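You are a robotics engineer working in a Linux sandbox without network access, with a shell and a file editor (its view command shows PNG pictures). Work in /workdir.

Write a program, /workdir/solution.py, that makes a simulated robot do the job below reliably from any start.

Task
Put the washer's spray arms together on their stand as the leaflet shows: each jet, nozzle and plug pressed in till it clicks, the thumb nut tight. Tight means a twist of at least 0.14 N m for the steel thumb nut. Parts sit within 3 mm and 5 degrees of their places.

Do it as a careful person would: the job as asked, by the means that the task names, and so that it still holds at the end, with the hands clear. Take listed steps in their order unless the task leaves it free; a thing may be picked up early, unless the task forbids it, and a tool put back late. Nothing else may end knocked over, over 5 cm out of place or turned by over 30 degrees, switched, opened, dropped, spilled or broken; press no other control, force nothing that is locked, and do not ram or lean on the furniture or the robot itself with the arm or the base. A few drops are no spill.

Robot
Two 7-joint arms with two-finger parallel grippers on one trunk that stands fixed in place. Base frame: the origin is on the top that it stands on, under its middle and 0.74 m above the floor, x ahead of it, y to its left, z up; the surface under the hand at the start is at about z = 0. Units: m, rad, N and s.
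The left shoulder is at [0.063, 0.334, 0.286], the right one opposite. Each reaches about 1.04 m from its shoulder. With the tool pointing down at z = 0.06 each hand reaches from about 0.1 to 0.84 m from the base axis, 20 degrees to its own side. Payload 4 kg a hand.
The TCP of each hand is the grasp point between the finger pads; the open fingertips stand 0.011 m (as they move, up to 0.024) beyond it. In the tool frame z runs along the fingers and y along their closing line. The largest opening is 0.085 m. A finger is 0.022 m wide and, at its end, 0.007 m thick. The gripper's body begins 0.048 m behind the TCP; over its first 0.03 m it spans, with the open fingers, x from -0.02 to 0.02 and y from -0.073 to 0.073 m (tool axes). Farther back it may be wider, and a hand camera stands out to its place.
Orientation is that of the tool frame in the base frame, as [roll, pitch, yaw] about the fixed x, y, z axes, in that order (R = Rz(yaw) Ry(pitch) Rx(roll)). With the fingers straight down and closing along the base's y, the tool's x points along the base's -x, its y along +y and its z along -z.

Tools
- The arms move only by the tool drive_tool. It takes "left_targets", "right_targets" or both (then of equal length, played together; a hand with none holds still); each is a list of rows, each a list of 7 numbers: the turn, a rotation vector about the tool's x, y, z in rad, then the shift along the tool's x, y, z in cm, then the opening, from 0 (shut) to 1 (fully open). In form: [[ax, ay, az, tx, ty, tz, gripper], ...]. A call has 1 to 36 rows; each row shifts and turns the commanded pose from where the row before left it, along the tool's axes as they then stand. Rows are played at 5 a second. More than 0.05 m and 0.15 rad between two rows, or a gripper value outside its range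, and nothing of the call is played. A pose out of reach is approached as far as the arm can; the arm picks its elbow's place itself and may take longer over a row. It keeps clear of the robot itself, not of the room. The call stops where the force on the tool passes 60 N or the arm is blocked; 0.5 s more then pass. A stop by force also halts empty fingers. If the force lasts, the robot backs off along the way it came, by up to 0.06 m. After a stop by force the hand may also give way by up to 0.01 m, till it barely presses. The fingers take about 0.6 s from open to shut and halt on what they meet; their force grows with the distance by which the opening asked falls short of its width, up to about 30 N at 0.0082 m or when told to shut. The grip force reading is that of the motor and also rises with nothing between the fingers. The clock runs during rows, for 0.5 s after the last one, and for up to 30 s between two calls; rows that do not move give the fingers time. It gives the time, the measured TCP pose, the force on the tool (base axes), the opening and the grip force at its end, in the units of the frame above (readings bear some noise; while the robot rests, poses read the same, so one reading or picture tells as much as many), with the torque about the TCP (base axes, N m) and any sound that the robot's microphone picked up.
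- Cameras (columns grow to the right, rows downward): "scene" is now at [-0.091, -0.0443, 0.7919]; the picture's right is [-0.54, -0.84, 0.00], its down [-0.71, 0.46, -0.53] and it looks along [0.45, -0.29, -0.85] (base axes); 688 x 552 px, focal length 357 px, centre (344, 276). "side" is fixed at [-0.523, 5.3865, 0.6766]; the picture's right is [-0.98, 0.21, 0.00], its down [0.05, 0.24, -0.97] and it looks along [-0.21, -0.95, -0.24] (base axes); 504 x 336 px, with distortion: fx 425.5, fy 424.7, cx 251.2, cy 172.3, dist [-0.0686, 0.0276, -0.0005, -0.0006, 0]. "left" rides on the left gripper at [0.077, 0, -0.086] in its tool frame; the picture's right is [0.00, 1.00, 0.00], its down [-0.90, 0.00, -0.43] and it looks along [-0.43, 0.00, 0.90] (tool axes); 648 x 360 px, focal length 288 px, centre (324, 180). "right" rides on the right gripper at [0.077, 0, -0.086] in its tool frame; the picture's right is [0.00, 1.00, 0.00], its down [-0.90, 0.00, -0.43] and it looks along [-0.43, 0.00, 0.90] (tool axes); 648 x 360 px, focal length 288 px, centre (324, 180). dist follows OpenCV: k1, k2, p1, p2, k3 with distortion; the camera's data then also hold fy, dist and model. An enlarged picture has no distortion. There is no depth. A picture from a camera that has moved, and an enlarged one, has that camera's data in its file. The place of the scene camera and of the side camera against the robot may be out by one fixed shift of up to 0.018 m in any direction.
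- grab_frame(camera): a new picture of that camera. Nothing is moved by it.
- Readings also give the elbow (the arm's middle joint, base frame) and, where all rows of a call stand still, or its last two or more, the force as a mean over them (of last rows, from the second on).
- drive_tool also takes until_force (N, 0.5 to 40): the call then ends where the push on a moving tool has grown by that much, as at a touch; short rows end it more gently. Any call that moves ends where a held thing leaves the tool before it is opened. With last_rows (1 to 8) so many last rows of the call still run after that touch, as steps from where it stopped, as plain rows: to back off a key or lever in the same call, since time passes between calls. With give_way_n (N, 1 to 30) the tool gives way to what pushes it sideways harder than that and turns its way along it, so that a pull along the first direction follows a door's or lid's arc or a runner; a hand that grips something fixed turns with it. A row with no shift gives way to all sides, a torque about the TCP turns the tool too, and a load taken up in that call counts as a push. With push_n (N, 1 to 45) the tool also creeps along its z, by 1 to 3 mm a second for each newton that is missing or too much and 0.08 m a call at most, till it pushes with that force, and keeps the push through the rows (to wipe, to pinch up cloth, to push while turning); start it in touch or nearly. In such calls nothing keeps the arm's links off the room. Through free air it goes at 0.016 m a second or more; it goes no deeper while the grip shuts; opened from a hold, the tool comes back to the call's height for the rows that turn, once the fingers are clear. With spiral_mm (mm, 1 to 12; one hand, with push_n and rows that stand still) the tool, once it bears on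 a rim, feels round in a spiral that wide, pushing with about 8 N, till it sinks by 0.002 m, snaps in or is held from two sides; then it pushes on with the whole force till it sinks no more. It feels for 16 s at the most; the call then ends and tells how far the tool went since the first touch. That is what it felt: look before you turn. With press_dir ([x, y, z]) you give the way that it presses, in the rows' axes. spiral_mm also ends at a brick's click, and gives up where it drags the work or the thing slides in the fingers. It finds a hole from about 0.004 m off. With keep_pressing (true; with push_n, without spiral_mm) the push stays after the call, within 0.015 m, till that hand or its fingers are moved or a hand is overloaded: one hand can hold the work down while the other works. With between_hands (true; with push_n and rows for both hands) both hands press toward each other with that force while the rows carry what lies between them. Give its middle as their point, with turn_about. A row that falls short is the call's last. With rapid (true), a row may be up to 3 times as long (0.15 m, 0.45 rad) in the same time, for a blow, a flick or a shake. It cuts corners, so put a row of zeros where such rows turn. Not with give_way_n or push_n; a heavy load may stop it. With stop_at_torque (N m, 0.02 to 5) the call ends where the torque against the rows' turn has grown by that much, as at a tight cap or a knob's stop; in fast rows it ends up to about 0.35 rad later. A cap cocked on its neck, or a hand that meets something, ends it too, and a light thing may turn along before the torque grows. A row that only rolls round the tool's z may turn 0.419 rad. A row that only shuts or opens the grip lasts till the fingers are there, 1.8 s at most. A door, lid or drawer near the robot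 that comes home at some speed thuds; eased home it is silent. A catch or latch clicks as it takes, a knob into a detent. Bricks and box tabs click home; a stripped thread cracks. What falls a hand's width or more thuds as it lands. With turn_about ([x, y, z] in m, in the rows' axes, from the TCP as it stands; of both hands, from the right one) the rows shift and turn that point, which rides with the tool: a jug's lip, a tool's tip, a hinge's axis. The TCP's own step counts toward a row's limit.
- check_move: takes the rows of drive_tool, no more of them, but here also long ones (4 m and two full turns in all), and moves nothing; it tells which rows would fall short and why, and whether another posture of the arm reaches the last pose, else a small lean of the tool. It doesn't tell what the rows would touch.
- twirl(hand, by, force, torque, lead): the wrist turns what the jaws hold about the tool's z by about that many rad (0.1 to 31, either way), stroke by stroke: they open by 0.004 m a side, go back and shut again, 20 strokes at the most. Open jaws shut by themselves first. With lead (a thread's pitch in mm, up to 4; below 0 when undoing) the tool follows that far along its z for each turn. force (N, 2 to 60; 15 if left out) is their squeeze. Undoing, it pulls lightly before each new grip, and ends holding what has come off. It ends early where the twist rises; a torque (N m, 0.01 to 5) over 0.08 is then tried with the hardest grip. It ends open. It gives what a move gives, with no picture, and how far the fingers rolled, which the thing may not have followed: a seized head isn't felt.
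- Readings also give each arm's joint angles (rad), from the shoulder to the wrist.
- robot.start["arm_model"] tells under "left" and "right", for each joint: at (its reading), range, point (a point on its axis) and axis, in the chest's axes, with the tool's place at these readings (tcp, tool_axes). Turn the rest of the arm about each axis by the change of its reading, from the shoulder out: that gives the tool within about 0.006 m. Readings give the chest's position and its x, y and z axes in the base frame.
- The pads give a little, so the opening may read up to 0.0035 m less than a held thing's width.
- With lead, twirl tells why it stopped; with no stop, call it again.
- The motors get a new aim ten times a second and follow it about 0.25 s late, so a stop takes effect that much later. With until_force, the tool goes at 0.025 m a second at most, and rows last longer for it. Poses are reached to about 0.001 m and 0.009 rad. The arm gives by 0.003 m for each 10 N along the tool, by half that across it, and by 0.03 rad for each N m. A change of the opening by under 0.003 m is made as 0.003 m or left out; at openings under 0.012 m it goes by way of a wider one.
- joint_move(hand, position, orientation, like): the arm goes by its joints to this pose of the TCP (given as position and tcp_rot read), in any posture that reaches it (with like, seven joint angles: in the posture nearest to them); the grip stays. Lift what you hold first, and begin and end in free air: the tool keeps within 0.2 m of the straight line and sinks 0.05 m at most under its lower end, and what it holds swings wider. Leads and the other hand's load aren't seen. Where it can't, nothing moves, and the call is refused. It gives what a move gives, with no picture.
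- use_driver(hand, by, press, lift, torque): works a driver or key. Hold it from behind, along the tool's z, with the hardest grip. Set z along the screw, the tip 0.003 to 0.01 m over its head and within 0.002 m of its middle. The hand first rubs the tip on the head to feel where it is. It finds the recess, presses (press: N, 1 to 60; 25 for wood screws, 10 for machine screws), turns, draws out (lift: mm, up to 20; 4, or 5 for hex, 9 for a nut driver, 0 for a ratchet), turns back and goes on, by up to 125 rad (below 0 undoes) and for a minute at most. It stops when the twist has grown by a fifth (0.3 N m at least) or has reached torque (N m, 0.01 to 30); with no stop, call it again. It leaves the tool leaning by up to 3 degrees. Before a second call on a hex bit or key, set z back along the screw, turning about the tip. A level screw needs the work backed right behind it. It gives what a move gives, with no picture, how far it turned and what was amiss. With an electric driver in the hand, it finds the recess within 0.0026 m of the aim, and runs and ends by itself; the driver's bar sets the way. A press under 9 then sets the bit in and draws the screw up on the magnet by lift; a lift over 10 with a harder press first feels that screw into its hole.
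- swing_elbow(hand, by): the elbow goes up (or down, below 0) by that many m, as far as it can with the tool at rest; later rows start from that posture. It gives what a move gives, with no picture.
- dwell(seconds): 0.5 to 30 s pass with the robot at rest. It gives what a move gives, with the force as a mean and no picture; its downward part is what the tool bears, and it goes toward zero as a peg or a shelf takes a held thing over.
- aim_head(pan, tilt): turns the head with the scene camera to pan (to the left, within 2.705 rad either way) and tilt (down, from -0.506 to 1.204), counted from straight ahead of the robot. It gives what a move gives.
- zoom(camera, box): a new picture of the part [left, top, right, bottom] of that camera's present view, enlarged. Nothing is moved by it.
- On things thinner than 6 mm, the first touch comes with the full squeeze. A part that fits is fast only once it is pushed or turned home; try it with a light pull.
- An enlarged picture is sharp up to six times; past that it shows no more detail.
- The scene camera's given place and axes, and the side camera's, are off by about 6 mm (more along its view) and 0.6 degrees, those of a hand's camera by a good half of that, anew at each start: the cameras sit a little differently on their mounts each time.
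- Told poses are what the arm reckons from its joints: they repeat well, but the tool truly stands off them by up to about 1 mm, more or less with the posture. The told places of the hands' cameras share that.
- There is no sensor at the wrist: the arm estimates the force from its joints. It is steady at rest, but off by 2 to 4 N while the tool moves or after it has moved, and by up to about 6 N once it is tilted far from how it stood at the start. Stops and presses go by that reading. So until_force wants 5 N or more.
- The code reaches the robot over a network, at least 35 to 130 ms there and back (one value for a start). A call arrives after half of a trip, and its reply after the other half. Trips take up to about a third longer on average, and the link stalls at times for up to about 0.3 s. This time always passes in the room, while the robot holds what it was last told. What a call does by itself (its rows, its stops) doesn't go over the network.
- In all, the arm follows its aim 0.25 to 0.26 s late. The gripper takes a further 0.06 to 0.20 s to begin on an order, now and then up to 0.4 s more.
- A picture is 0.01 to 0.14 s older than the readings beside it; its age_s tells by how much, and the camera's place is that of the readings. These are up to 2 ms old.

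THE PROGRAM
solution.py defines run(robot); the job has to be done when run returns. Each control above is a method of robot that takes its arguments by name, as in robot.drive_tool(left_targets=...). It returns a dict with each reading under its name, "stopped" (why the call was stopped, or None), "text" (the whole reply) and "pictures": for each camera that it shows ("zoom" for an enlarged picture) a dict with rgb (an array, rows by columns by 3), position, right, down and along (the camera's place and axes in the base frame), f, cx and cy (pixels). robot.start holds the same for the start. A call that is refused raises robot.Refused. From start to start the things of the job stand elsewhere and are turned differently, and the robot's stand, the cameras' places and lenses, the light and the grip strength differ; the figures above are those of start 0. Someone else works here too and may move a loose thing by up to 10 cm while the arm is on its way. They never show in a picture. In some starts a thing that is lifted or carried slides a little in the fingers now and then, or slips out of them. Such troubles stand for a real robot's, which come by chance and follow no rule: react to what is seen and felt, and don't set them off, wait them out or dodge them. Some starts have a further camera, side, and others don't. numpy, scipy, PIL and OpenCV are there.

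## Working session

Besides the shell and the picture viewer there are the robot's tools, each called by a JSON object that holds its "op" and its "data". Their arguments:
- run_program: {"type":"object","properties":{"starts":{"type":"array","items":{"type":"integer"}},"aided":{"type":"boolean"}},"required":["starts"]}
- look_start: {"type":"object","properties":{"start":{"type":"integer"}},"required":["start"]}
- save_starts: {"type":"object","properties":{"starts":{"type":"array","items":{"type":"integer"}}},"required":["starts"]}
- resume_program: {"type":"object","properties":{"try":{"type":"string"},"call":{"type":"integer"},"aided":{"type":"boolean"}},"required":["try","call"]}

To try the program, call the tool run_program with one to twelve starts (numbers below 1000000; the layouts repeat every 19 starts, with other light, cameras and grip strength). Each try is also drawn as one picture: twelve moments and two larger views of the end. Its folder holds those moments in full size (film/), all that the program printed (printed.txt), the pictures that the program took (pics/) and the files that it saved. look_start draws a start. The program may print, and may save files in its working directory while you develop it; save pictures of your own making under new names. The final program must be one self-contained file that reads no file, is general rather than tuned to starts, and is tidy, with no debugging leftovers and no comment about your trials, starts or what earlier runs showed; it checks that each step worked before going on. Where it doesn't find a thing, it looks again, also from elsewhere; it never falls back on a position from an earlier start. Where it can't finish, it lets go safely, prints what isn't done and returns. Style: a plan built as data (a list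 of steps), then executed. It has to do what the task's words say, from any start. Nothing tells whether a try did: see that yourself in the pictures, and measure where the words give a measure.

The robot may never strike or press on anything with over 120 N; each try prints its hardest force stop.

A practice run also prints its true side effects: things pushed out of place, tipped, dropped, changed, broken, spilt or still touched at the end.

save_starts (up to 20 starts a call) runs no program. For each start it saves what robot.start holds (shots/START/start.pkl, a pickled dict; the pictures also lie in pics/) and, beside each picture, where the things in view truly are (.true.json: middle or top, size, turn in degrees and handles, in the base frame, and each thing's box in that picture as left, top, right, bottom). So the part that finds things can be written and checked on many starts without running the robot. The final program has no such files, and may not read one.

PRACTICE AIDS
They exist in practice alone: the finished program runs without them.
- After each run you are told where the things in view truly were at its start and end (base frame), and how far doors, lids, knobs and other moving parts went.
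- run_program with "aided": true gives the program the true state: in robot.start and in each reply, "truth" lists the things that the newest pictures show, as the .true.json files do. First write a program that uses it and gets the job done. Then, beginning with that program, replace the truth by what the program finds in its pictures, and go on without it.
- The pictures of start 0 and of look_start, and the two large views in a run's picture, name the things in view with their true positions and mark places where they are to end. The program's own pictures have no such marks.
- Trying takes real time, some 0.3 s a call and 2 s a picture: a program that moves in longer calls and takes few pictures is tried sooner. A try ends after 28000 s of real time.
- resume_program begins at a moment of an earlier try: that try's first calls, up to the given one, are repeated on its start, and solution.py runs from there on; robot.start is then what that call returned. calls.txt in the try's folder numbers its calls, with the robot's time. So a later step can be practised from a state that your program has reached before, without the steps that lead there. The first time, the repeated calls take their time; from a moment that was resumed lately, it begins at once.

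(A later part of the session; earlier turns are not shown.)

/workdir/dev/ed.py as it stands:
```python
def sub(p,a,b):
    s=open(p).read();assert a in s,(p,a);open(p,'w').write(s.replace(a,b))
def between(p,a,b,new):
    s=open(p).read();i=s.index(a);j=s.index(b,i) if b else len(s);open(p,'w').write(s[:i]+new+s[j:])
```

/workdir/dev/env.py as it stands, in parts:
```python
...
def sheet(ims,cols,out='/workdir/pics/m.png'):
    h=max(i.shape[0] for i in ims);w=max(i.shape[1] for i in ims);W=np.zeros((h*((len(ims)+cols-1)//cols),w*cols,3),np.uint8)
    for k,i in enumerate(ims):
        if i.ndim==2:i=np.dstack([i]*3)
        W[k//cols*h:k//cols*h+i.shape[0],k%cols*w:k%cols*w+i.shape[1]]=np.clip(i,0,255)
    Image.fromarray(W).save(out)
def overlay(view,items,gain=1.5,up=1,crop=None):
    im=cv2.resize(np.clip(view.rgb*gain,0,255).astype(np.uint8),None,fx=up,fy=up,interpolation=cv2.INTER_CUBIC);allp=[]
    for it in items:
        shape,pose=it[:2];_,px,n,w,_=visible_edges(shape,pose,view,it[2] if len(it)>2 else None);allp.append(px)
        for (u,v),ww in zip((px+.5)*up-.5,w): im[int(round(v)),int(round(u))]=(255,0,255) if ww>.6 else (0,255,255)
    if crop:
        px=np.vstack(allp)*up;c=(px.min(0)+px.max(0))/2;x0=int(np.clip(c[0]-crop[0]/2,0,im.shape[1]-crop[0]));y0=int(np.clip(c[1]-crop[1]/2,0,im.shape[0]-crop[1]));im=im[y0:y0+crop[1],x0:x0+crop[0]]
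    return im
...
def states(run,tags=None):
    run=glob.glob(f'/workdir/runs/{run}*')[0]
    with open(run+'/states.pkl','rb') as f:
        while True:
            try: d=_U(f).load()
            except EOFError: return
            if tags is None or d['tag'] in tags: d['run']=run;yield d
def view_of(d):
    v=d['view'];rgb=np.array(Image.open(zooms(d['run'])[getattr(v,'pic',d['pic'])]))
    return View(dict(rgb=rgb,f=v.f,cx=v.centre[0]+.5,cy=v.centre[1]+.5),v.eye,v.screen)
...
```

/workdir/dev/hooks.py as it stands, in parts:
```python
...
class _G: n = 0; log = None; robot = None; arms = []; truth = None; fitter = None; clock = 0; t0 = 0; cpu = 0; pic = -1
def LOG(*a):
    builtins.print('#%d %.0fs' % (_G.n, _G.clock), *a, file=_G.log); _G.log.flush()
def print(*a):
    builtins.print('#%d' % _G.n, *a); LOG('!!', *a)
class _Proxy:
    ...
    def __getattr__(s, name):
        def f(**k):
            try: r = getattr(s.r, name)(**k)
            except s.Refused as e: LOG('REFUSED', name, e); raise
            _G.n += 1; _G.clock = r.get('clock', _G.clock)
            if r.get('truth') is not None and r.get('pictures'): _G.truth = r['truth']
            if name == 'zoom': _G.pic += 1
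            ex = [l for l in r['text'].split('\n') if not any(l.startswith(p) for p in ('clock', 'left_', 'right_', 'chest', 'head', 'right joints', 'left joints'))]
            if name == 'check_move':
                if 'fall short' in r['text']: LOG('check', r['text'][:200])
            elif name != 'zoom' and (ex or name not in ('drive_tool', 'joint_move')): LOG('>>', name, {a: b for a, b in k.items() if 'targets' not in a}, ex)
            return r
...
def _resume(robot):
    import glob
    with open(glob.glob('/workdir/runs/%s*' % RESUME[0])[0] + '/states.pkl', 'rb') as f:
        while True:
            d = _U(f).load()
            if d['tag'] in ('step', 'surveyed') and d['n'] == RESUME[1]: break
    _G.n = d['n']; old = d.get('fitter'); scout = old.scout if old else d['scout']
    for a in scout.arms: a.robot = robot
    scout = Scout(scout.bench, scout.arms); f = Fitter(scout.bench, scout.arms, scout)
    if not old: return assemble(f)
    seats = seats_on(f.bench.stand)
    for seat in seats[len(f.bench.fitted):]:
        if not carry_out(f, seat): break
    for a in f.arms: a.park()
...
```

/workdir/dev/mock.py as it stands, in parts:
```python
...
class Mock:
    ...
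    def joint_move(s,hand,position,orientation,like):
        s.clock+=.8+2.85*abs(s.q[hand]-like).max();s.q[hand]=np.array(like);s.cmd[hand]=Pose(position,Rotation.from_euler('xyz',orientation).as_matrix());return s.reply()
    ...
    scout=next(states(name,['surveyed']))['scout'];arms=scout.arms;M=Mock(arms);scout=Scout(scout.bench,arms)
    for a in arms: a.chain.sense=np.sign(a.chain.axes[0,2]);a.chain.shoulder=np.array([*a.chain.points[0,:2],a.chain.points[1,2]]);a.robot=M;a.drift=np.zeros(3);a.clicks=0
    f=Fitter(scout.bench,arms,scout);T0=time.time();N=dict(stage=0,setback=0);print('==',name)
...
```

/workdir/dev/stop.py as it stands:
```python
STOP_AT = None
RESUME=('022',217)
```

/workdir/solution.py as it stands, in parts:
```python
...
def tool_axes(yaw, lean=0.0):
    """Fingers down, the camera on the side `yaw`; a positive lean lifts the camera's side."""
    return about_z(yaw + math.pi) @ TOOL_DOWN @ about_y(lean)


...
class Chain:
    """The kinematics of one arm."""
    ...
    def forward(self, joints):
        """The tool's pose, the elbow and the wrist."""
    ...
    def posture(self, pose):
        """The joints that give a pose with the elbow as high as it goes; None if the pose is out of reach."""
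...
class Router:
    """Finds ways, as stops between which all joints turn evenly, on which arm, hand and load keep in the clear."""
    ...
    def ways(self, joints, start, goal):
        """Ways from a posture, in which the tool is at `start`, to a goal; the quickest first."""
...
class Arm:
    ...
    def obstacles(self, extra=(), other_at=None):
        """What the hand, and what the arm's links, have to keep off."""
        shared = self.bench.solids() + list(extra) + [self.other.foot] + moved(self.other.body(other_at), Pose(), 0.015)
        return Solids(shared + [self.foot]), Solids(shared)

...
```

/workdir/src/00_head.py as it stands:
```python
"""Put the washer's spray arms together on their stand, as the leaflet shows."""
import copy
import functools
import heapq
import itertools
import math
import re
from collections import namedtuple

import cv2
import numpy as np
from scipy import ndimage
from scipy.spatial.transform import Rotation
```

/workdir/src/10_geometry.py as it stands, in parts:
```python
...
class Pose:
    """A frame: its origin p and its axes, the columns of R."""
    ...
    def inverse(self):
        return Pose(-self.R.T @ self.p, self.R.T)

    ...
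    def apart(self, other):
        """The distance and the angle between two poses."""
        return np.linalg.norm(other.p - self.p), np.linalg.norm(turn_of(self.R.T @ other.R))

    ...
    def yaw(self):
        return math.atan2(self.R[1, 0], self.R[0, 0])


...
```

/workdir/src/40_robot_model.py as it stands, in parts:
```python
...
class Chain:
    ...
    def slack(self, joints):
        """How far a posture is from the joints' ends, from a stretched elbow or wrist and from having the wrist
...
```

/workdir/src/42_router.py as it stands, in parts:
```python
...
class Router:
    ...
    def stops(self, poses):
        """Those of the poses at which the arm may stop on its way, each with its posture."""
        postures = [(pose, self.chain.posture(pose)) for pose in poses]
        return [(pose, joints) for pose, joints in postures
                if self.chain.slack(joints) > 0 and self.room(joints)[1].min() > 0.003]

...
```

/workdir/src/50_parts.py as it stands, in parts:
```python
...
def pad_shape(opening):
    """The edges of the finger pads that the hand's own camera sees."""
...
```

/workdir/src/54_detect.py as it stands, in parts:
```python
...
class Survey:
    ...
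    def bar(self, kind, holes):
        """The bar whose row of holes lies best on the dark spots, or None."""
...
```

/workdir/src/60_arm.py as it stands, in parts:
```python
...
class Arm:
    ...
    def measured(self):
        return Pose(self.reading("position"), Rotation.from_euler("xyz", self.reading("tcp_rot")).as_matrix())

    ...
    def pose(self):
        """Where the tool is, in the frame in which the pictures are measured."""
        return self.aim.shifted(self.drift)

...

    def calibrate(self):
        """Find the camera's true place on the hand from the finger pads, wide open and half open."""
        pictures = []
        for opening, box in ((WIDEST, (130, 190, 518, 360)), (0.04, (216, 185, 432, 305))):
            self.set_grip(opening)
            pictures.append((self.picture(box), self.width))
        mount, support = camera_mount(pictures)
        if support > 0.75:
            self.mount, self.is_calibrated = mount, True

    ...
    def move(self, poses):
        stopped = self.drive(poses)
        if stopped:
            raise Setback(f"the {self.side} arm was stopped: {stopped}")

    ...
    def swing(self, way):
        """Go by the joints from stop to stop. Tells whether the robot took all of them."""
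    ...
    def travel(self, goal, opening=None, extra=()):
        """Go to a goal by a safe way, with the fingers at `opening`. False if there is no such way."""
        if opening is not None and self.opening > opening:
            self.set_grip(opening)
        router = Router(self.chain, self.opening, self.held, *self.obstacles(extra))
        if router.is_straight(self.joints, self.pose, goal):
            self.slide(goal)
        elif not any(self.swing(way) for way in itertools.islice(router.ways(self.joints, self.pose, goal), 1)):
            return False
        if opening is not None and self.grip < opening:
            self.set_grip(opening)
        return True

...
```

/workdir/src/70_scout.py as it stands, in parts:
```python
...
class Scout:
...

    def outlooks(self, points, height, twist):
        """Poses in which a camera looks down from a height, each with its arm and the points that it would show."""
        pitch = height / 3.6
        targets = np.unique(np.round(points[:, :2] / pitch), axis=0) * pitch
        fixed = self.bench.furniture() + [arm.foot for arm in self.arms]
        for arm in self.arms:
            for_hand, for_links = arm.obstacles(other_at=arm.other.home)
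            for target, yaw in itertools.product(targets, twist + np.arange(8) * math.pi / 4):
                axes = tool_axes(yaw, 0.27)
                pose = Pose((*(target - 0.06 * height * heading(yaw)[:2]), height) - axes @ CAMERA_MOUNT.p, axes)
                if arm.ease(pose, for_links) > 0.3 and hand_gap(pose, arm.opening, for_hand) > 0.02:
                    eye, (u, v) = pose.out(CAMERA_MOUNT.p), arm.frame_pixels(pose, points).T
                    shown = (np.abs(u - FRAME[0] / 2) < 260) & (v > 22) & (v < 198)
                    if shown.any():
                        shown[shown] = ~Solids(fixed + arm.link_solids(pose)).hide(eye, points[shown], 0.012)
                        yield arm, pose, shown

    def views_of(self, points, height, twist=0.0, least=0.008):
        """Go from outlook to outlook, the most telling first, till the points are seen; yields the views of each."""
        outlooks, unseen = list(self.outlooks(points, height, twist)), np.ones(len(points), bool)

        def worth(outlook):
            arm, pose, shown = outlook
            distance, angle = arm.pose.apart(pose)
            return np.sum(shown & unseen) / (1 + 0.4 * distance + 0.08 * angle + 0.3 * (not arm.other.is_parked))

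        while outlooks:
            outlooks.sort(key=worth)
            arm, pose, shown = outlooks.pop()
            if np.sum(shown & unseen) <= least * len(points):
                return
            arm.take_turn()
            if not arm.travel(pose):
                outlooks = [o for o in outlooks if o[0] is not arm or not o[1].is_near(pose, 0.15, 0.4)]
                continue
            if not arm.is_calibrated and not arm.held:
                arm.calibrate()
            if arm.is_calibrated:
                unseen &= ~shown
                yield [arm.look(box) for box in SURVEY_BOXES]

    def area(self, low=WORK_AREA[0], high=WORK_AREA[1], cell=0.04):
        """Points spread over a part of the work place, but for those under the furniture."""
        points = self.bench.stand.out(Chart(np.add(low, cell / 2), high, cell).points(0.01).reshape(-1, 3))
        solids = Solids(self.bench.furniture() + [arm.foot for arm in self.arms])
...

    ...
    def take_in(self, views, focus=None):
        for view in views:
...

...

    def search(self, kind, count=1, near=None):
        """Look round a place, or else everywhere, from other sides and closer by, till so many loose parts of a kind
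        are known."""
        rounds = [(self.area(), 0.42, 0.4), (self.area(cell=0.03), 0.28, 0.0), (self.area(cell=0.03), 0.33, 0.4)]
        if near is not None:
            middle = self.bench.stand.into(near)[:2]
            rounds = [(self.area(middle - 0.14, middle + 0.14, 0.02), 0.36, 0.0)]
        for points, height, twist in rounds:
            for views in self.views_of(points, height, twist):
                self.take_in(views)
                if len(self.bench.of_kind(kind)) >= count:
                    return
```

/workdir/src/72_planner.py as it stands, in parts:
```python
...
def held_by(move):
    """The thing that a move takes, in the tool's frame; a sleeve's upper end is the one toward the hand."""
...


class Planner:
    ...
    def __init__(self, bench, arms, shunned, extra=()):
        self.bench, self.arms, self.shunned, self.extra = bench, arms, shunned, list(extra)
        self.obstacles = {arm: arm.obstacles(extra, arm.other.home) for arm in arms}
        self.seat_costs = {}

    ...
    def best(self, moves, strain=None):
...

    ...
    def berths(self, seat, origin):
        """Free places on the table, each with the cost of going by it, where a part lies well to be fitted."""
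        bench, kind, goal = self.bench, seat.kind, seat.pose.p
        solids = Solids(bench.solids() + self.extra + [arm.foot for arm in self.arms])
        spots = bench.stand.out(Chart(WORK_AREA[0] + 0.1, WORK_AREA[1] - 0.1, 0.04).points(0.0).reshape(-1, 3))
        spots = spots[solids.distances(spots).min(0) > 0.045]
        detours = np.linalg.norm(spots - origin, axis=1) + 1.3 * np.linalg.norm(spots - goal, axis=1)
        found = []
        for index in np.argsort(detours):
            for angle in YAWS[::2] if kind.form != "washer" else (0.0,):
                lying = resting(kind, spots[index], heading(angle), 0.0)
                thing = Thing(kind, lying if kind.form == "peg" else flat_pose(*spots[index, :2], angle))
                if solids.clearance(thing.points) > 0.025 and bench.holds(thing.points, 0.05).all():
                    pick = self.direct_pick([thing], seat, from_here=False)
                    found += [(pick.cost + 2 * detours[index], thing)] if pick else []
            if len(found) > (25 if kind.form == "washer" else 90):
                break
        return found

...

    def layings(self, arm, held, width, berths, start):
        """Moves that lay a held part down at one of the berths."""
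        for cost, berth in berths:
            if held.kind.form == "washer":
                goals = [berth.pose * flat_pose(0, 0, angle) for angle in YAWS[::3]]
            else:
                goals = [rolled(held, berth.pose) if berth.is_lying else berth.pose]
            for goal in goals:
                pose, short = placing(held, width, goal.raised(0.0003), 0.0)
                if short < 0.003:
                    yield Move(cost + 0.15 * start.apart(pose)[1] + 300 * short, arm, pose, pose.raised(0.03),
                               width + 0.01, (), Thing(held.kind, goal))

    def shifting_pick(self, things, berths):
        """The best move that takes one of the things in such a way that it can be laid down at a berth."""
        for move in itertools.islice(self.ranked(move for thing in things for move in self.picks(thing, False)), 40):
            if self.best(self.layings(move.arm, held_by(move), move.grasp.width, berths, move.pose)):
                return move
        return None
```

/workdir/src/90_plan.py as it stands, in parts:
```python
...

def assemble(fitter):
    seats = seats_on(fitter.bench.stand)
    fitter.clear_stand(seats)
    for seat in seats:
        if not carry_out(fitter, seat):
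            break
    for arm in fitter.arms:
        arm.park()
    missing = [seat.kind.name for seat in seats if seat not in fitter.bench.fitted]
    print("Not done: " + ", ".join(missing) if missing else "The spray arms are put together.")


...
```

{"op": "resume_program", "data": {"try": "022_start0", "call": 217, "aided": true}}

```text
start 0: the program crashed; ended at 513 s after 39 calls; force stops 0; side effects: none; picture: runs/023_start0/film.png
truly, at the start (base frame, m): bearing ring middle [0.367, 0.009, 0.005], turned -168.0 degrees; wide wash arm middle [0.34, -0.239, 0.012], turned 12.0 degrees; spacer sleeve middle [0.504, -0.488, 0.011], turned 62.0 degrees; narrow rinse arm middle [0.13, -0.498, 0.008], turned 141.0 degrees; brass bush middle [0.397, -0.88, 0.004], turned -20.0 degrees; steel thumb nut middle [0.605, -0.815, 0.008], turned 159.0 degrees; red rinse nozzle middle [0.3, -0.622, 0.007], turned -102.0 degrees; red rinse nozzle middle [0.419, -0.417, 0.013], turned 101.0 degrees; red rinse nozzle middle [0.364, -0.627, 0.007], turned -66.0 degrees; red rinse nozzle middle [0.202, -0.824, 0.007], turned 100.0 degrees; blue wash jet middle [0.469, -0.112, 0.009], turned -151.0 degrees; blue wash jet middle [0.355, -0.381, 0.015], turned -18.0 degrees; blue wash jet middle [0.511, 0.023, 0.009], turned -102.0 degrees; blue wash jet middle [0.517, -0.112, 0.009], turned -55.0 degrees; orange wash jet middle [0.158, -0.127, 0.009], turned -36.0 degrees; orange wash jet middle [0.202, -0.346, 0.009], turned 114.0 degrees
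truly, at the end (base frame, m): wide wash arm middle [0.374, -0.45, 0.046], turned -90.0 degrees; spacer sleeve middle [0.504, -0.488, 0.011], turned 62.0 degrees; narrow rinse arm middle [0.13, -0.498, 0.008], turned 141.0 degrees; steel thumb nut middle [0.605, -0.815, 0.008], turned 159.0 degrees; red rinse nozzle middle [0.3, -0.622, 0.007], turned -102.0 degrees; red rinse nozzle middle [0.382, -0.644, 0.007], turned 151.0 degrees; red rinse nozzle middle [0.463, -0.644, 0.007], turned 150.0 degrees; blue wash jet middle [0.192, 0.61, 0.013], turned 8.0 degrees; blue wash jet middle [0.374, -0.395, 0.054], turned -49.0 degrees; blue wash jet middle [0.511, 0.023, 0.009], turned -102.0 degrees; blue wash jet middle [0.374, -0.505, 0.054], turned -62.0 degrees; orange wash jet middle [0.158, -0.127, 0.009], turned -36.0 degrees; orange wash jet middle [0.202, -0.346, 0.009], turned 114.0 degrees; black end plug middle [0.575, -0.102, 0.009], turned 74.0 degrees; black end plug middle [0.583, -0.233, 0.009], turned -23.0 degrees; new strainer middle [0.244, 0.72, 0.009], turned -90.0 degrees
#245 the blue jet could not be lined up
#246 there is no way to lay down the blue jet
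#247 there is no way to lay down the blue jet
#248 there is no way to lay down the blue jet
#249 there is no way to lay down the blue jet
Traceback (most recent call last):
  File "solution.py", line 2313, in run
    try: _resume(_Proxy(robot)) if RESUME else _run(_Proxy(robot))
         ~~~~~~~^^^^^^^^^^^^^^^
  File "solution.py", line 2309, in _resume
    for a in f.arms: a.park()
                     ~~~~~~^^
  File "solution.py", line 1453, in park
    return self.is_parked or self.travel(self.home)
                             ~~~~~~~~~~~^^^^^^^^^^^
  File "solution.py", line 2245, in new
    t = time.process_time(); r = old(*a, **k)
                                 ~~~^^^^^^^^^
  File "solution.py", line 1430, in travel
    elif not any(self.swing(way) for way in itertools.islice(router.ways(self.joints, self.pose, goal), 1)):
             ~~~^^^^^^^^^^^^^^^^^^^^^^^^^^^^^^^^^^^^^^^^^^^^^^^^^^^^^^^^^^^^^^^^^^^^^^^^^^^^^^^^^^^^^^^^^^^
  File "solution.py", line 1430, in <genexpr>
    elif not any(self.swing(way) for way in itertools.islice(router.ways(self.joints, self.pose, goal), 1)):
                 ~~~~~~~~~~^^^^^
  File "solution.py", line 1420, in swing
    raise Setback(f"the {self.side} arm was stopped: {reply['stopped']}")
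<run_path>.Setback: the left arm was stopped: stopped (left hand): the held thing left the tool; the commanded pose is now the measured one
```

```bash
cd /workdir; cut -c1-200 runs/023*/log.txt | grep -v "survey pic\|travel.*True\|berths\|seat pic.*seen 0.[01].*XX" | sed 's/ tilt [0-9]* yaw.*//; s/^#[0-9]* [0-9]*s//' | head -230
```

```text
 STEP blue jet [ 0. 90. 52.] real 0 cpu 1
  feel short 0.4 F [-1.  -0.4  0.2] w 28.8
  gripped blue jet (0.9,) cost 0.47 w 16.7
 REFUSED joint_move it found no way there; nothing moved
  travel left False [ 383.  -346.3   91.9] yaw 60 lean -39 0.2s
 REFUSED joint_move it found no way there; nothing moved
  travel left False [ 379.2 -344.8   91.9] yaw 75 lean -39 0.2s
   hold pic 1 sup 0.32 seen 0.85 size -1.3 moved [ 2.2 -0.8 -2.2] [-0.5 -0.5  0.4] true [ 2.8 -1.9  0.4]
   seat pic 1 sup 0.62 seen 0.14 size -0.7 shift [-3.   0.4 -1.8] yaw 0.24
  feel short 8.1 F [-3.5  1.4 10.4] w 16.7
   hold pic 2 sup 0.44 seen 0.84 size -0.6 moved [ 0.8 -0.3 -1.1] [-0.4  2.9  0.3] true [ 4.1 -2.6  0.2]
   seat pic 2 sup 0.15 seen 0.18 size 0.2 shift [2.7 0.9 1.7] yaw 0.40
 REFUSED joint_move it found no way there; nothing moved
  travel left False [ 384.7 -352.4   90.6] yaw 45 lean -41 0.8s
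 REFUSED joint_move it found no way there; nothing moved
  travel left False [ 376.8 -347.9   90.6] yaw 90 lean -41 0.3s
 REFUSED joint_move it found no way there; nothing moved
  travel left False [ 365.7 -352.5   90.6] yaw 150 lean -41 0.1s
 !! the blue jet could not be lined up
 !! there is no way to lay down the blue jet
 !! there is no way to lay down the blue jet
 !! there is no way to lay down the blue jet
 !! there is no way to lay down the blue jet
 >> joint_move {'hand': 'left', 'position': [0.13785665296753882, 0.6087210536453039, 0.3905667531795495], 'like': [-1.3, -0.05797609998966058, 0.0, 1.6493003469675198, 0.0, 1.550268406611934
 Traceback (most recent call last):
  File "solution.py", line 2313, in run
    try: _resume(_Proxy(robot)) if RESUME else _run(_Proxy(robot))
         ~~~~~~~^^^^^^^^^^^^^^^
  File "solution.py", line 2309, in _resume
    for a in f.arms: a.park()
                     ~~~~~~^^
  File "solution.py", line 1453, in park
    return self.is_parked or self.travel(self.home)
                             ~~~~~~~~~~~^^^^^^^^^^^
  File "solution.py", line 2245, in new
    t = time.process_time(); r = old(*a, **k)
                                 ~~~^^^^^^^^^
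  File "solution.py", line 1430, in travel
    elif not any(self.swing(way) for way in itertools.islice(router.ways(self.joints, self.pose, goal), 1)):
             ~~~^^^^^^^^^^^^^^^^^^^^^^^^^^^^^^^^^^^^^^^^^^^^^^^^^^^^^^^^^^^^^^^^^^^^^^^^^^^^^^^^^^^^^^^^^^^
  File "solution.py", line 1430, in <genexpr>
    elif not any(self.swing(way) for way in itertools.islice(router.ways(self.joints, self.pose, goal), 1)):
                 ~~~~~~~~~~^^^^^
  File "solution.py", line 1420, in swing
    raise Setback(f"the {self.side} arm was stopped: {reply['stopped']}")
<run_path>.Setback: the left arm was stopped: stopped (left hand): the held thing left the tool; the commanded pose is now the measured one

 END real 148 cpu 28
```

```bash
cd /workdir; cut -c1-200 runs/023*/log.txt | head -22 | grep "travel\|survey"; grep mount runs/021*/log.txt; cat > /tmp/t.py <<'P'
exec(open('/workdir/dev/env.py').read())
ims=[]
H=list(states('023',['hold']));S=list(states('023',['seat']))
d=next(states('023',['survey']));ims.append(overlay(view_of(d),[(d['focus'].kind.shape,d['focus'].pose)]))
for h,d in zip(H,S):
    v=view_of(d);seat=d['seat'];bar=d['bench'].fitted[1];r=d['result'];a=h['arm']
    ims.append(overlay(v,[(bar.kind.shape,r.pose*seat.pose.inverse()*bar.pose),(seat.kind.shape,a.pose*h['result'].pose),(pad_shape(a.width),a.pose)],1.3));print(a.drift,a.joints,a.aim.apart(a.measured()),(a.pose.inverse()*v.eye*a.mount.inverse()).apart(Pose()))
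sheet(ims,2)
P
python3 /tmp/t.py
```

```text
#218 432s  travel right True [ 137.7 -609.5  390. ] yaw -74 lean 0 0.2s
#221 445s  travel left True [ 485.4 -102.7   59.9] yaw -152 lean 52 1.5s
#223 445s   survey pic 0 1.5s loose 14 boards 2 ['m0.83 [-0.5 -1.8  1.5] true [ 1.1  1.8 -0.5] tilt 90 yaw -151.0']
#229 454s  travel left False [ 383.  -346.3   91.9] yaw 60 lean -39 0.2s
#229 454s  travel left False [ 379.2 -344.8   91.9] yaw 75 lean -39 0.2s
#232 463s  travel left True [ 361.9 -352.    91.9] yaw 150 lean -39 0.2s
#244 479s  travel left False [ 384.7 -352.4   90.6] yaw 45 lean -41 0.8s
#245 480s  travel left False [ 376.8 -347.9   90.6] yaw 90 lean -41 0.3s
#245 480s  travel left False [ 365.7 -352.5   90.6] yaw 150 lean -41 0.1s
#7 14s mount [0.6 0.4 1.2] sup 0.97
[-0.     0.001 -0.   ] [ 1.335  0.981 -0.019  1.227  0.904  0.642  1.658] (np.float64(0.0010048999144638866), np.float64(0.003925269469024577)) (np.float64(2.308472711800329e-13), np.float64(0.0023932523071397227))
[-0.     0.001 -0.001] [ 1.314  0.979 -0.033  1.225  0.899  0.632  1.669] (np.float64(0.000620294786425344), np.float64(0.0022414565389193668)) (np.float64(2.309136564144779e-13), np.float64(0.0014398970744539776))
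```

View /workdir/pics/m.png

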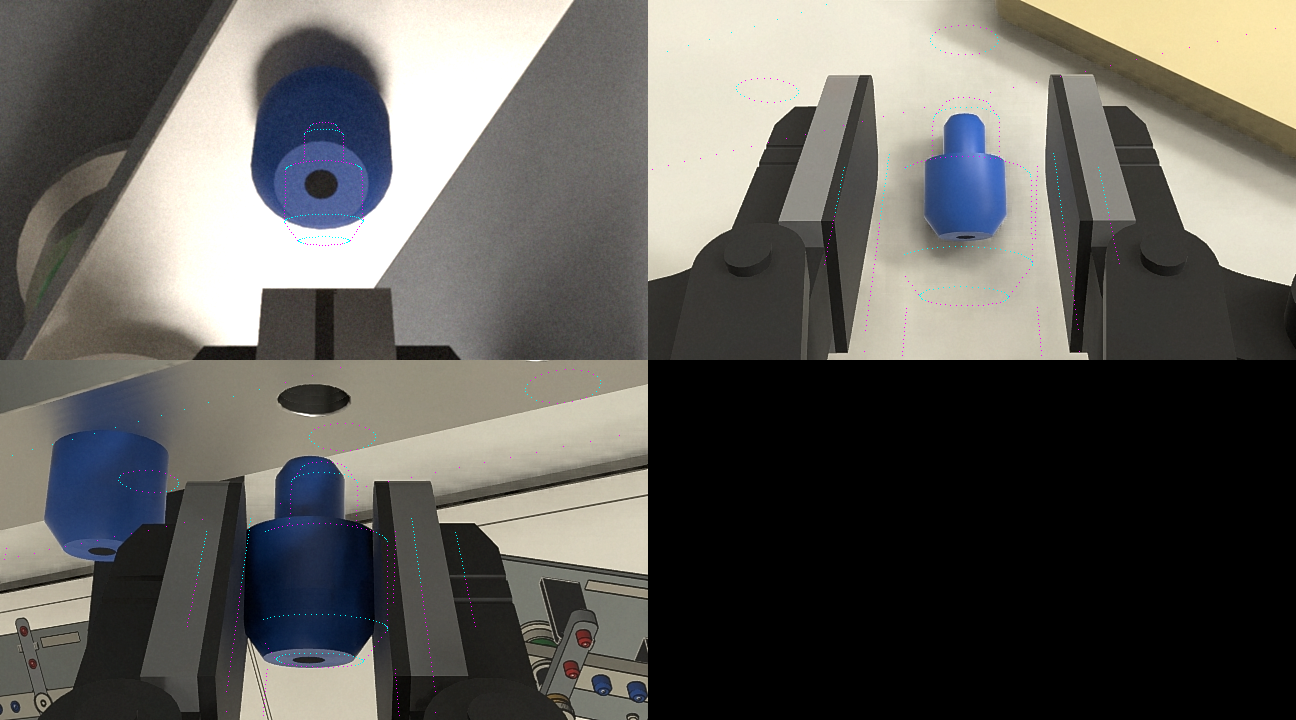

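```bash
cd /workdir; cat > dev/jm.py <<'P'
def run(robot):
    S=robot.start;chest = Pose(S["chest position"], np.transpose(S["chest axes"]));np.set_printoptions(precision=2,suppress=True,linewidth=200)
    c=Chain(S['arm_model']['left'],chest);st=dict(t=0,q=np.array(S['left_joint angles']))
    def go(g,q=None,side='left',c=c):
        q=c.posture(g) if q is None else q;q0=st['q']
        path=np.array([c.forward(x)[0].p for x in np.linspace(q0,q,21)]);line=np.linspace(path[0],path[-1],21)
        txt='%s stray %.2f sink %.3f'%(q,np.linalg.norm(path-line,axis=1).max(),min(path[0,2],path[-1,2])-path[:,2].min())
        try: r=robot.joint_move(hand=side,position=g.p.tolist(),orientation=Rotation.from_matrix(g.R).as_euler('xyz').tolist(),like=q.tolist())
        except robot.Refused as e: print('refused',txt,e);return False
        print('ok dt %.1f exp %.1f'%(r['clock']-st['t'],.8+2.85*abs(q-q0).max()),txt,'err',np.array(r[side+'_joint angles'])-q);st['t']=r['clock'];st['q']=np.array(r[side+'_joint angles']);return True
    go(Pose((.138,-.61,.39),tool_axes(-1.3)),side='right',c=Chain(S['arm_model']['right'],chest));st['q']=np.array(S['left_joint angles'])
    P=lambda p,y,l:Pose(np.array(p)/1000,tool_axes(math.radians(y),math.radians(l)))
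    A=P((485.4,-102.7,155),-152,52)
    go(P((450,-50,250),-100,0));go(A)
    for g in(P((383,-346.3,192),60,-39),P((379,-345,192),75,-39),P((362,-352,192),150,-39)):
        qa,qb=c.posture(A),c.posture(g)
        if not go(g):
            for q in np.linspace(qa,qb,5)[1:]:
                if not go(c.forward(q)[0],q): break
        go(A)
P
cat src/00_head.py src/10*.py src/30*.py src/20*.py src/40*.py dev/jm.py > solution.py
cat > /tmp/t.py <<'P'
exec(open('/workdir/dev/env.py').read())
h=next(states('023',['hold']));a=h['arm'];c=a.chain
P=lambda p,y,l:Pose(np.array(p)/1000,tool_axes(math.radians(y),math.radians(l)))
A=P((485.4,-102.7,55),-152,52);R=Router(c,a.opening,a.held,*a.obstacles())
for g in(P((383,-346.3,92),60,-39),P((362,-352,92),150,-39)):
    print(c.posture(A));
    for p,q in next(R.ways(c.posture(A),A,g)): print('  ',p.p,q)
P
python3 /tmp/t.py
```

```text
[ 0.461  1.433  0.     0.456 -0.722  1.817  2.22 ]
   [ 0.485 -0.103  0.195] [ 0.461  1.271  0.     0.378 -0.778  1.992  2.048]
   [ 0.383 -0.346  0.092] [ 0.879  1.112  0.     0.918 -0.778  0.999 -1.527]
[ 0.461  1.433  0.     0.456 -0.722  1.817  2.22 ]
   [ 0.338 -0.024  0.38 ] [0.904 0.328 0.    1.226 0.    1.588 2.22 ]
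   [ 0.362 -0.352  0.092] [1.346 0.976 0.    1.241 0.904 0.627 1.645]
```

{"op": "run_program", "data": {"starts": [0]}}

```text
start 0: the program ran to its end; ended at 75 s after 9 calls; force stops 0; side effects: none; picture: runs/024_start0/film.png
truly, at the start (base frame, m): bearing ring middle [0.367, 0.009, 0.005], turned -168.0 degrees; wide wash arm middle [0.34, -0.239, 0.012], turned 12.0 degrees; spacer sleeve middle [0.504, -0.488, 0.011], turned 62.0 degrees; narrow rinse arm middle [0.13, -0.498, 0.008], turned 141.0 degrees; brass bush middle [0.397, -0.88, 0.004], turned -20.0 degrees; steel thumb nut middle [0.605, -0.815, 0.008], turned 159.0 degrees; red rinse nozzle middle [0.3, -0.622, 0.007], turned -102.0 degrees; red rinse nozzle middle [0.419, -0.417, 0.013], turned 101.0 degrees; red rinse nozzle middle [0.364, -0.627, 0.007], turned -66.0 degrees; red rinse nozzle middle [0.202, -0.824, 0.007], turned 100.0 degrees; blue wash jet middle [0.469, -0.112, 0.009], turned -151.0 degrees; blue wash jet middle [0.355, -0.381, 0.015], turned -18.0 degrees; blue wash jet middle [0.511, 0.023, 0.009], turned -102.0 degrees; blue wash jet middle [0.517, -0.112, 0.009], turned -55.0 degrees; orange wash jet middle [0.158, -0.127, 0.009], turned -36.0 degrees; orange wash jet middle [0.202, -0.346, 0.009], turned 114.0 degrees
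truly, at the end (base frame, m): bearing ring middle [0.367, 0.009, 0.005], turned -168.0 degrees; wide wash arm middle [0.34, -0.239, 0.012], turned 12.0 degrees; spacer sleeve middle [0.504, -0.488, 0.011], turned 62.0 degrees; narrow rinse arm middle [0.13, -0.498, 0.008], turned 141.0 degrees; steel thumb nut middle [0.605, -0.815, 0.008], turned 159.0 degrees; red rinse nozzle middle [0.3, -0.622, 0.007], turned -102.0 degrees; red rinse nozzle middle [0.419, -0.417, 0.013], turned 101.0 degrees; red rinse nozzle middle [0.364, -0.627, 0.007], turned -66.0 degrees; blue wash jet middle [0.469, -0.112, 0.009], turned -151.0 degrees; blue wash jet middle [0.355, -0.381, 0.015], turned -18.0 degrees; blue wash jet middle [0.511, 0.023, 0.009], turned -102.0 degrees; blue wash jet middle [0.517, -0.112, 0.009], turned -55.0 degrees; orange wash jet middle [0.158, -0.127, 0.009], turned -36.0 degrees; orange wash jet middle [0.202, -0.346, 0.009], turned 114.0 degrees; black end plug middle [0.575, -0.102, 0.009], turned 74.0 degrees; black end plug middle [0.583, -0.233, 0.009], turned -23.0 degrees
ok dt 7.9 exp 7.6 [-1.3  -0.06  0.    1.65 -0.    1.55 -0.  ] stray 0.22 sink 0.000 err [ 0.12 -0.    0.12  0.    0.01 -0.   -0.  ]
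ok dt 4.9 exp 4.8 [0.77 0.6  0.   1.2  0.   1.34 0.97] stray 0.01 sink 0.000 err [-0.01  0.01 -0.02 -0.01  0.01  0.01 -0.  ]
ok dt 4.1 exp 4.1 [ 0.46  1.3   0.    0.44 -0.75  1.93  2.12] stray 0.02 sink 0.000 err [-0.02 -0.   -0.09  0.01  0.08 -0.02 -0.02]
ok dt 11.8 exp 11.6 [ 0.88  1.    0.    0.82 -0.7   1.15 -1.68] stray 0.02 sink 0.000 err [ 0.    0.    0.01 -0.01 -0.01  0.01 -0.  ]
ok dt 11.7 exp 11.6 [ 0.46  1.3   0.    0.44 -0.75  1.93  2.12] stray 0.02 sink 0.000 err [-0.01 -0.   -0.06  0.    0.05 -0.01 -0.02]
ok dt 12.1 exp 12.0 [ 0.92  0.87  0.    1.1  -0.72  0.85 -1.83] stray 0.03 sink 0.000 err [ 0.    0.    0.01  0.   -0.02  0.    0.02]
ok dt 12.2 exp 12.0 [ 0.46  1.3   0.    0.44 -0.75  1.93  2.12] stray 0.03 sink 0.000 err [-0.01  0.   -0.04 -0.    0.04 -0.01 -0.01]
ok dt 5.0 exp 4.9 [1.35 0.84 0.   1.16 0.72 0.77 1.88] stray 0.11 sink 0.072 err [-0.01  0.   -0.01 -0.01  0.01  0.01 -0.01]
ok dt 5.0 exp 5.0 [ 0.46  1.3   0.    0.44 -0.75  1.93  2.12] stray 0.11 sink 0.072 err [-0.02  0.01 -0.08 -0.01  0.07 -0.01 -0.01]
```

```bash
cd /workdir; python3 - <<'P'
exec(open('dev/ed.py').read())
between('dev/jm.py',"    go(Pose((.138",None,'''    base=np.array([0,.5,0,1.1,0,1.6,2.4])
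    def q_with(**k):
        q=base.copy()
        for n,v in k.items(): q[int(n[1])-1]=v
        return q
    for q in [base]+[q_with(j6=v) for v in(1.9,1.95,1.99,2.02)]+[q_with(j7=v) for v in(2.9,2.97,3.0,3.03)]+[q_with(j2=1.,j4=v) for v in(.4,.3,.2)]+[q_with(j2=.3,j4=v,j6=.35) for v in(2.3,2.4,2.46,2.5)]:
        go(c.forward(q)[0],q)
''')
P
cat src/00_head.py src/10*.py src/30*.py src/20*.py src/40*.py dev/jm.py > solution.py
```

```text
(no output)
```

{"op": "run_program", "data": {"starts": [0]}}

```text
start 0: the program ran to its end; ended at 26 s after 16 calls; force stops 0; side effects: valve furred was pushed out of place; spray head leaflet was pushed out of place; picture: runs/025_start0/film.png
truly, at the start (base frame, m): bearing ring middle [0.367, 0.009, 0.005], turned -168.0 degrees; wide wash arm middle [0.34, -0.239, 0.012], turned 12.0 degrees; spacer sleeve middle [0.504, -0.488, 0.011], turned 62.0 degrees; narrow rinse arm middle [0.13, -0.498, 0.008], turned 141.0 degrees; brass bush middle [0.397, -0.88, 0.004], turned -20.0 degrees; steel thumb nut middle [0.605, -0.815, 0.008], turned 159.0 degrees; red rinse nozzle middle [0.3, -0.622, 0.007], turned -102.0 degrees; red rinse nozzle middle [0.419, -0.417, 0.013], turned 101.0 degrees; red rinse nozzle middle [0.364, -0.627, 0.007], turned -66.0 degrees; red rinse nozzle middle [0.202, -0.824, 0.007], turned 100.0 degrees; blue wash jet middle [0.469, -0.112, 0.009], turned -151.0 degrees; blue wash jet middle [0.355, -0.381, 0.015], turned -18.0 degrees; blue wash jet middle [0.511, 0.023, 0.009], turned -102.0 degrees; blue wash jet middle [0.517, -0.112, 0.009], turned -55.0 degrees; orange wash jet middle [0.158, -0.127, 0.009], turned -36.0 degrees; orange wash jet middle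 [0.202, -0.346, 0.009], turned 114.0 degrees
truly, at the end (base frame, m): bearing ring middle [0.367, 0.009, 0.005], turned -168.0 degrees; wide wash arm middle [0.34, -0.239, 0.012], turned 12.0 degrees; spacer sleeve middle [0.504, -0.488, 0.011], turned 62.0 degrees; narrow rinse arm middle [0.13, -0.498, 0.008], turned 141.0 degrees; brass bush middle [0.397, -0.88, 0.004], turned -20.0 degrees; steel thumb nut middle [0.605, -0.815, 0.008], turned 159.0 degrees; red rinse nozzle middle [0.3, -0.622, 0.007], turned -102.0 degrees; red rinse nozzle middle [0.419, -0.417, 0.013], turned 101.0 degrees; red rinse nozzle middle [0.364, -0.627, 0.007], turned -66.0 degrees; red rinse nozzle middle [0.202, -0.824, 0.007], turned 100.0 degrees; blue wash jet middle [0.469, -0.112, 0.009], turned -151.0 degrees; blue wash jet middle [0.355, -0.381, 0.015], turned -18.0 degrees; blue wash jet middle [0.511, 0.023, 0.009], turned -102.0 degrees; blue wash jet middle [0.517, -0.112, 0.009], turned -55.0 degrees; orange wash jet middle [0.158, -0.127, 0.009], turned -36.0 degrees; orange wash jet middle [0.202, -0.346, 0.009], turned 114.0 degrees
ok dt 2.6 exp 2.6 [0.  0.5 0.  1.1 0.  1.6 2.4] stray 0.03 sink 0.000 err [ 0.    0.    0.   -0.   -0.    0.    0.01]
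ok dt 1.7 exp 1.6 [0.  0.5 0.  1.1 0.  1.9 2.4] stray 0.00 sink 0.000 err [-0.01 -0.   -0.01  0.    0.   -0.   -0.  ]
ok dt 1.0 exp 1.0 [0.   0.5  0.   1.1  0.   1.95 2.4 ] stray 0.00 sink 0.000 err [-0.01  0.   -0.01 -0.    0.    0.   -0.  ]
ok dt 1.1 exp 0.9 [0.   0.5  0.   1.1  0.   1.99 2.4 ] stray 0.00 sink 0.000 err [-0.01 -0.   -0.01  0.    0.   -0.01 -0.  ]
ok dt 0.9 exp 0.9 [0.   0.5  0.   1.1  0.   2.02 2.4 ] stray 0.00 sink 0.000 err [-0.01 -0.   -0.02  0.    0.01  0.   -0.01]
ok dt 2.3 exp 2.3 [0.  0.5 0.  1.1 0.  1.6 2.9] stray 0.01 sink 0.000 err [-0.03  0.01 -0.06 -0.01  0.02  0.01 -0.02]
ok dt 1.1 exp 1.0 [0.   0.5  0.   1.1  0.   1.6  2.97] stray 0.00 sink 0.000 err [-0.04  0.   -0.07 -0.01  0.04  0.   -0.02]
ok dt 0.9 exp 1.0 [0.  0.5 0.  1.1 0.  1.6 3. ] stray 0.00 sink 0.000 err [-0.02 -0.   -0.04  0.01  0.02 -0.01 -0.02]
ok dt 0.9 exp 0.9 [0.   0.5  0.   1.1  0.   1.6  3.03] stray 0.00 sink 0.000 err [-0.03 -0.   -0.05  0.    0.02 -0.01 -0.02]
ok dt 2.6 exp 2.8 [0.  1.  0.  0.4 0.  1.6 2.4] stray 0.01 sink 0.000 err [-0.01 -0.08 -0.02  0.13 -0.   -0.05  0.05]
ok dt 1.1 exp 1.5 [0.  1.  0.  0.3 0.  1.6 2.4] stray 0.00 sink 0.000 err [ 0.01 -0.03  0.    0.1   0.01  0.07  0.04]
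ok dt 0.8 exp 1.4 [0.  1.  0.  0.2 0.  1.6 2.4] stray 0.00 sink 0.000 err [ 0.01 -0.04 -0.    0.23  0.02  0.04  0.06]
ok dt 5.7 exp 6.1 [0.   0.3  0.   2.3  0.   0.35 2.4 ] stray 0.06 sink 0.000 err [-0.04  0.   -0.05 -0.01  0.05  0.01 -0.05]
ok dt 1.1 exp 1.1 [0.   0.3  0.   2.4  0.   0.35 2.4 ] stray 0.00 sink 0.000 err [ 0.01 -0.    0.01  0.   -0.02 -0.    0.03]
ok dt 1.0 exp 1.0 [0.   0.3  0.   2.46 0.   0.35 2.4 ] stray 0.00 sink 0.000 err [ 0.01 -0.    0.01  0.   -0.01 -0.    0.01]
ok dt 0.9 exp 0.9 [0.   0.3  0.   2.5  0.   0.35 2.4 ] stray 0.00 sink 0.000 err [-0.    0.    0.   -0.   -0.01  0.    0.01]
```

```bash
cd /workdir; python3 - <<'P'
exec(open('dev/ed.py').read())
p='src/42_router.py'
sub(p,"self.chain.slack(joints) > 0 and","self.chain.slack(joints) > 0.12 and")
p='src/60_arm.py'
between(p,"        elif not any(self.swing","        if opening is not None and self.grip",'''        else:
            start, ways = self.aim, itertools.islice(router.ways(self.joints, self.pose, goal), 4)
            if not any(self.aim is start and self.swing(way) for way in ways):
                return False
''')
p='src/70_scout.py'
sub(p,"def outlooks(self, points, height, twist):","def outlooks(self, arms, points, height, twist):")
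sub(p,"        for arm in self.arms:\n            for_hand","        for arm in arms:\n            for_hand")
sub(p,"def views_of(self, points, height, twist=0.0, least=0.008):","def views_of(self, points, height, twist=0.0, least=0.008, arms=None):")
sub(p,"list(self.outlooks(points, height, twist)), np.ones","list(self.outlooks(arms or self.arms, points, height, twist)), np.ones")
sub(p,"    def search(",'''    def calibrate(self):
        """See to it that the camera of each arm is calibrated, over the bench."""
        for arm in self.arms:
            if not arm.is_calibrated:
                self.take_in(next(self.views_of(self.area(), 0.36, arms=[arm]), []))

    def search(''')
p='src/72_planner.py'
sub(p,"self.bench, self.arms, self.shunned, self.extra = bench, arms, shunned, list(extra)","self.bench, self.shunned, self.extra = bench, shunned, list(extra)\n        self.arms, self.feet = [arm for arm in arms if arm.is_calibrated], [arm.foot for arm in arms]")
sub(p,"self.extra + [arm.foot for arm in self.arms])","self.extra + self.feet)")
sub(p,"                if short < 0.003:\n","                if short < 0.012:\n")
sub(p,"300 * short, arm","600 * short, arm")
sub(p,"if self.best(self.layings(move.arm, held_by(move), move.grasp.width, berths, move.pose)):","if self.best(self.layings(move.arm, held_by(move), move.grasp.width, berths, move.pose, 0.003)):")
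sub(p,"def layings(self, arm, held, width, berths, start):\n        \"\"\"Moves that lay a held part down at one of the berths.","def layings(self, arm, held, width, berths, start, drop=0.012):\n        \"\"\"Moves that lay a held part down at one of the berths, letting go no more than `drop` over it.")
sub(p,"if short < 0.012:","if short < drop:")
sub('src/90_plan.py',"    assemble(fitter)","    fitter.scout.calibrate()\n    assemble(fitter)")
p='dev/hooks.py'
sub(p,"LOG('REFUSED', name, e); raise","LOG('REFUSED', name, e, k, [list(a.joints) for a in _G.fitter.arms if a.side == k.get('hand')] if _G.fitter else ''); raise")
sub(p,"    if not old: return assemble(f)\n","    scout.calibrate()\n    if not old: return assemble(f)\n")
sub(p,"    _G.n = d['n']; old","    _G.pic = len(robot.start['pictures']) - 1 if 'zoom' in robot.start['pictures'] else -1\n    _G.n = d['n']; old")
sub('dev/mock.py',"a.robot=M;","a.is_calibrated=True;a.robot=M;")
P
printf "STOP_AT = None\nRESUME=('022',217)\n" > dev/stop.py; dev/build.sh dev/hooks.py dev/stop.py
cat > dev/show.sh <<'P'
#!/bin/bash
# compact log: show.sh run [extra grep -v pattern]
cut -c1-${W:-190} /workdir/runs/$1*/log.txt | grep -v "survey pic\|travel.*True\|berths\|${2:-XXXX}" | sed 's/ tilt [0-9]* yaw.*//; s/^\(#[0-9]*\) [0-9]*s/\1/; s/  */ /g'
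P
chmod +x dev/show.sh
```

```text
(no output)
```

{"op": "resume_program", "data": {"try": "022_start0", "call": 217, "aided": true}}

```text
start 0: the program ran to its end; ended at 587 s after 119 calls; force stops 0; side effects: none; picture: runs/026_start0/film.png
truly, at the start (base frame, m): bearing ring middle [0.367, 0.009, 0.005], turned -168.0 degrees; wide wash arm middle [0.34, -0.239, 0.012], turned 12.0 degrees; spacer sleeve middle [0.504, -0.488, 0.011], turned 62.0 degrees; narrow rinse arm middle [0.13, -0.498, 0.008], turned 141.0 degrees; brass bush middle [0.397, -0.88, 0.004], turned -20.0 degrees; steel thumb nut middle [0.605, -0.815, 0.008], turned 159.0 degrees; red rinse nozzle middle [0.3, -0.622, 0.007], turned -102.0 degrees; red rinse nozzle middle [0.419, -0.417, 0.013], turned 101.0 degrees; red rinse nozzle middle [0.364, -0.627, 0.007], turned -66.0 degrees; red rinse nozzle middle [0.202, -0.824, 0.007], turned 100.0 degrees; blue wash jet middle [0.469, -0.112, 0.009], turned -151.0 degrees; blue wash jet middle [0.355, -0.381, 0.015], turned -18.0 degrees; blue wash jet middle [0.511, 0.023, 0.009], turned -102.0 degrees; blue wash jet middle [0.517, -0.112, 0.009], turned -55.0 degrees; orange wash jet middle [0.158, -0.127, 0.009], turned -36.0 degrees; orange wash jet middle [0.202, -0.346, 0.009], turned 114.0 degrees
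truly, at the end (base frame, m): wide wash arm middle [0.374, -0.451, 0.046], turned -90.0 degrees; spacer sleeve middle [0.504, -0.488, 0.011], turned 62.0 degrees; narrow rinse arm middle [0.13, -0.498, 0.008], turned 141.0 degrees; steel thumb nut middle [0.605, -0.815, 0.008], turned 159.0 degrees; red rinse nozzle middle [0.3, -0.622, 0.007], turned -102.0 degrees; red rinse nozzle middle [0.382, -0.644, 0.007], turned 151.0 degrees; red rinse nozzle middle [0.463, -0.644, 0.007], turned 150.0 degrees; blue wash jet middle [0.375, -0.36, 0.059], turned 72.0 degrees; blue wash jet middle [0.375, -0.396, 0.054], turned -49.0 degrees; blue wash jet middle [0.511, 0.023, 0.009], turned -102.0 degrees; blue wash jet middle [0.374, -0.506, 0.054], turned -62.0 degrees; orange wash jet middle [0.158, -0.127, 0.009], turned -36.0 degrees; orange wash jet middle [0.202, -0.346, 0.009], turned 114.0 degrees; black end plug middle [0.575, -0.102, 0.009], turned 74.0 degrees; black end plug middle [0.583, -0.233, 0.009], turned -23.0 degrees; new strainer middle [0.244, 0.72, 0.009], turned -90.0 degrees
#266 the blue jet is not home
#280 the blue jet is not home
#294 the blue jet is not home
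#308 the blue jet is not home
#322 the blue jet is not home
```

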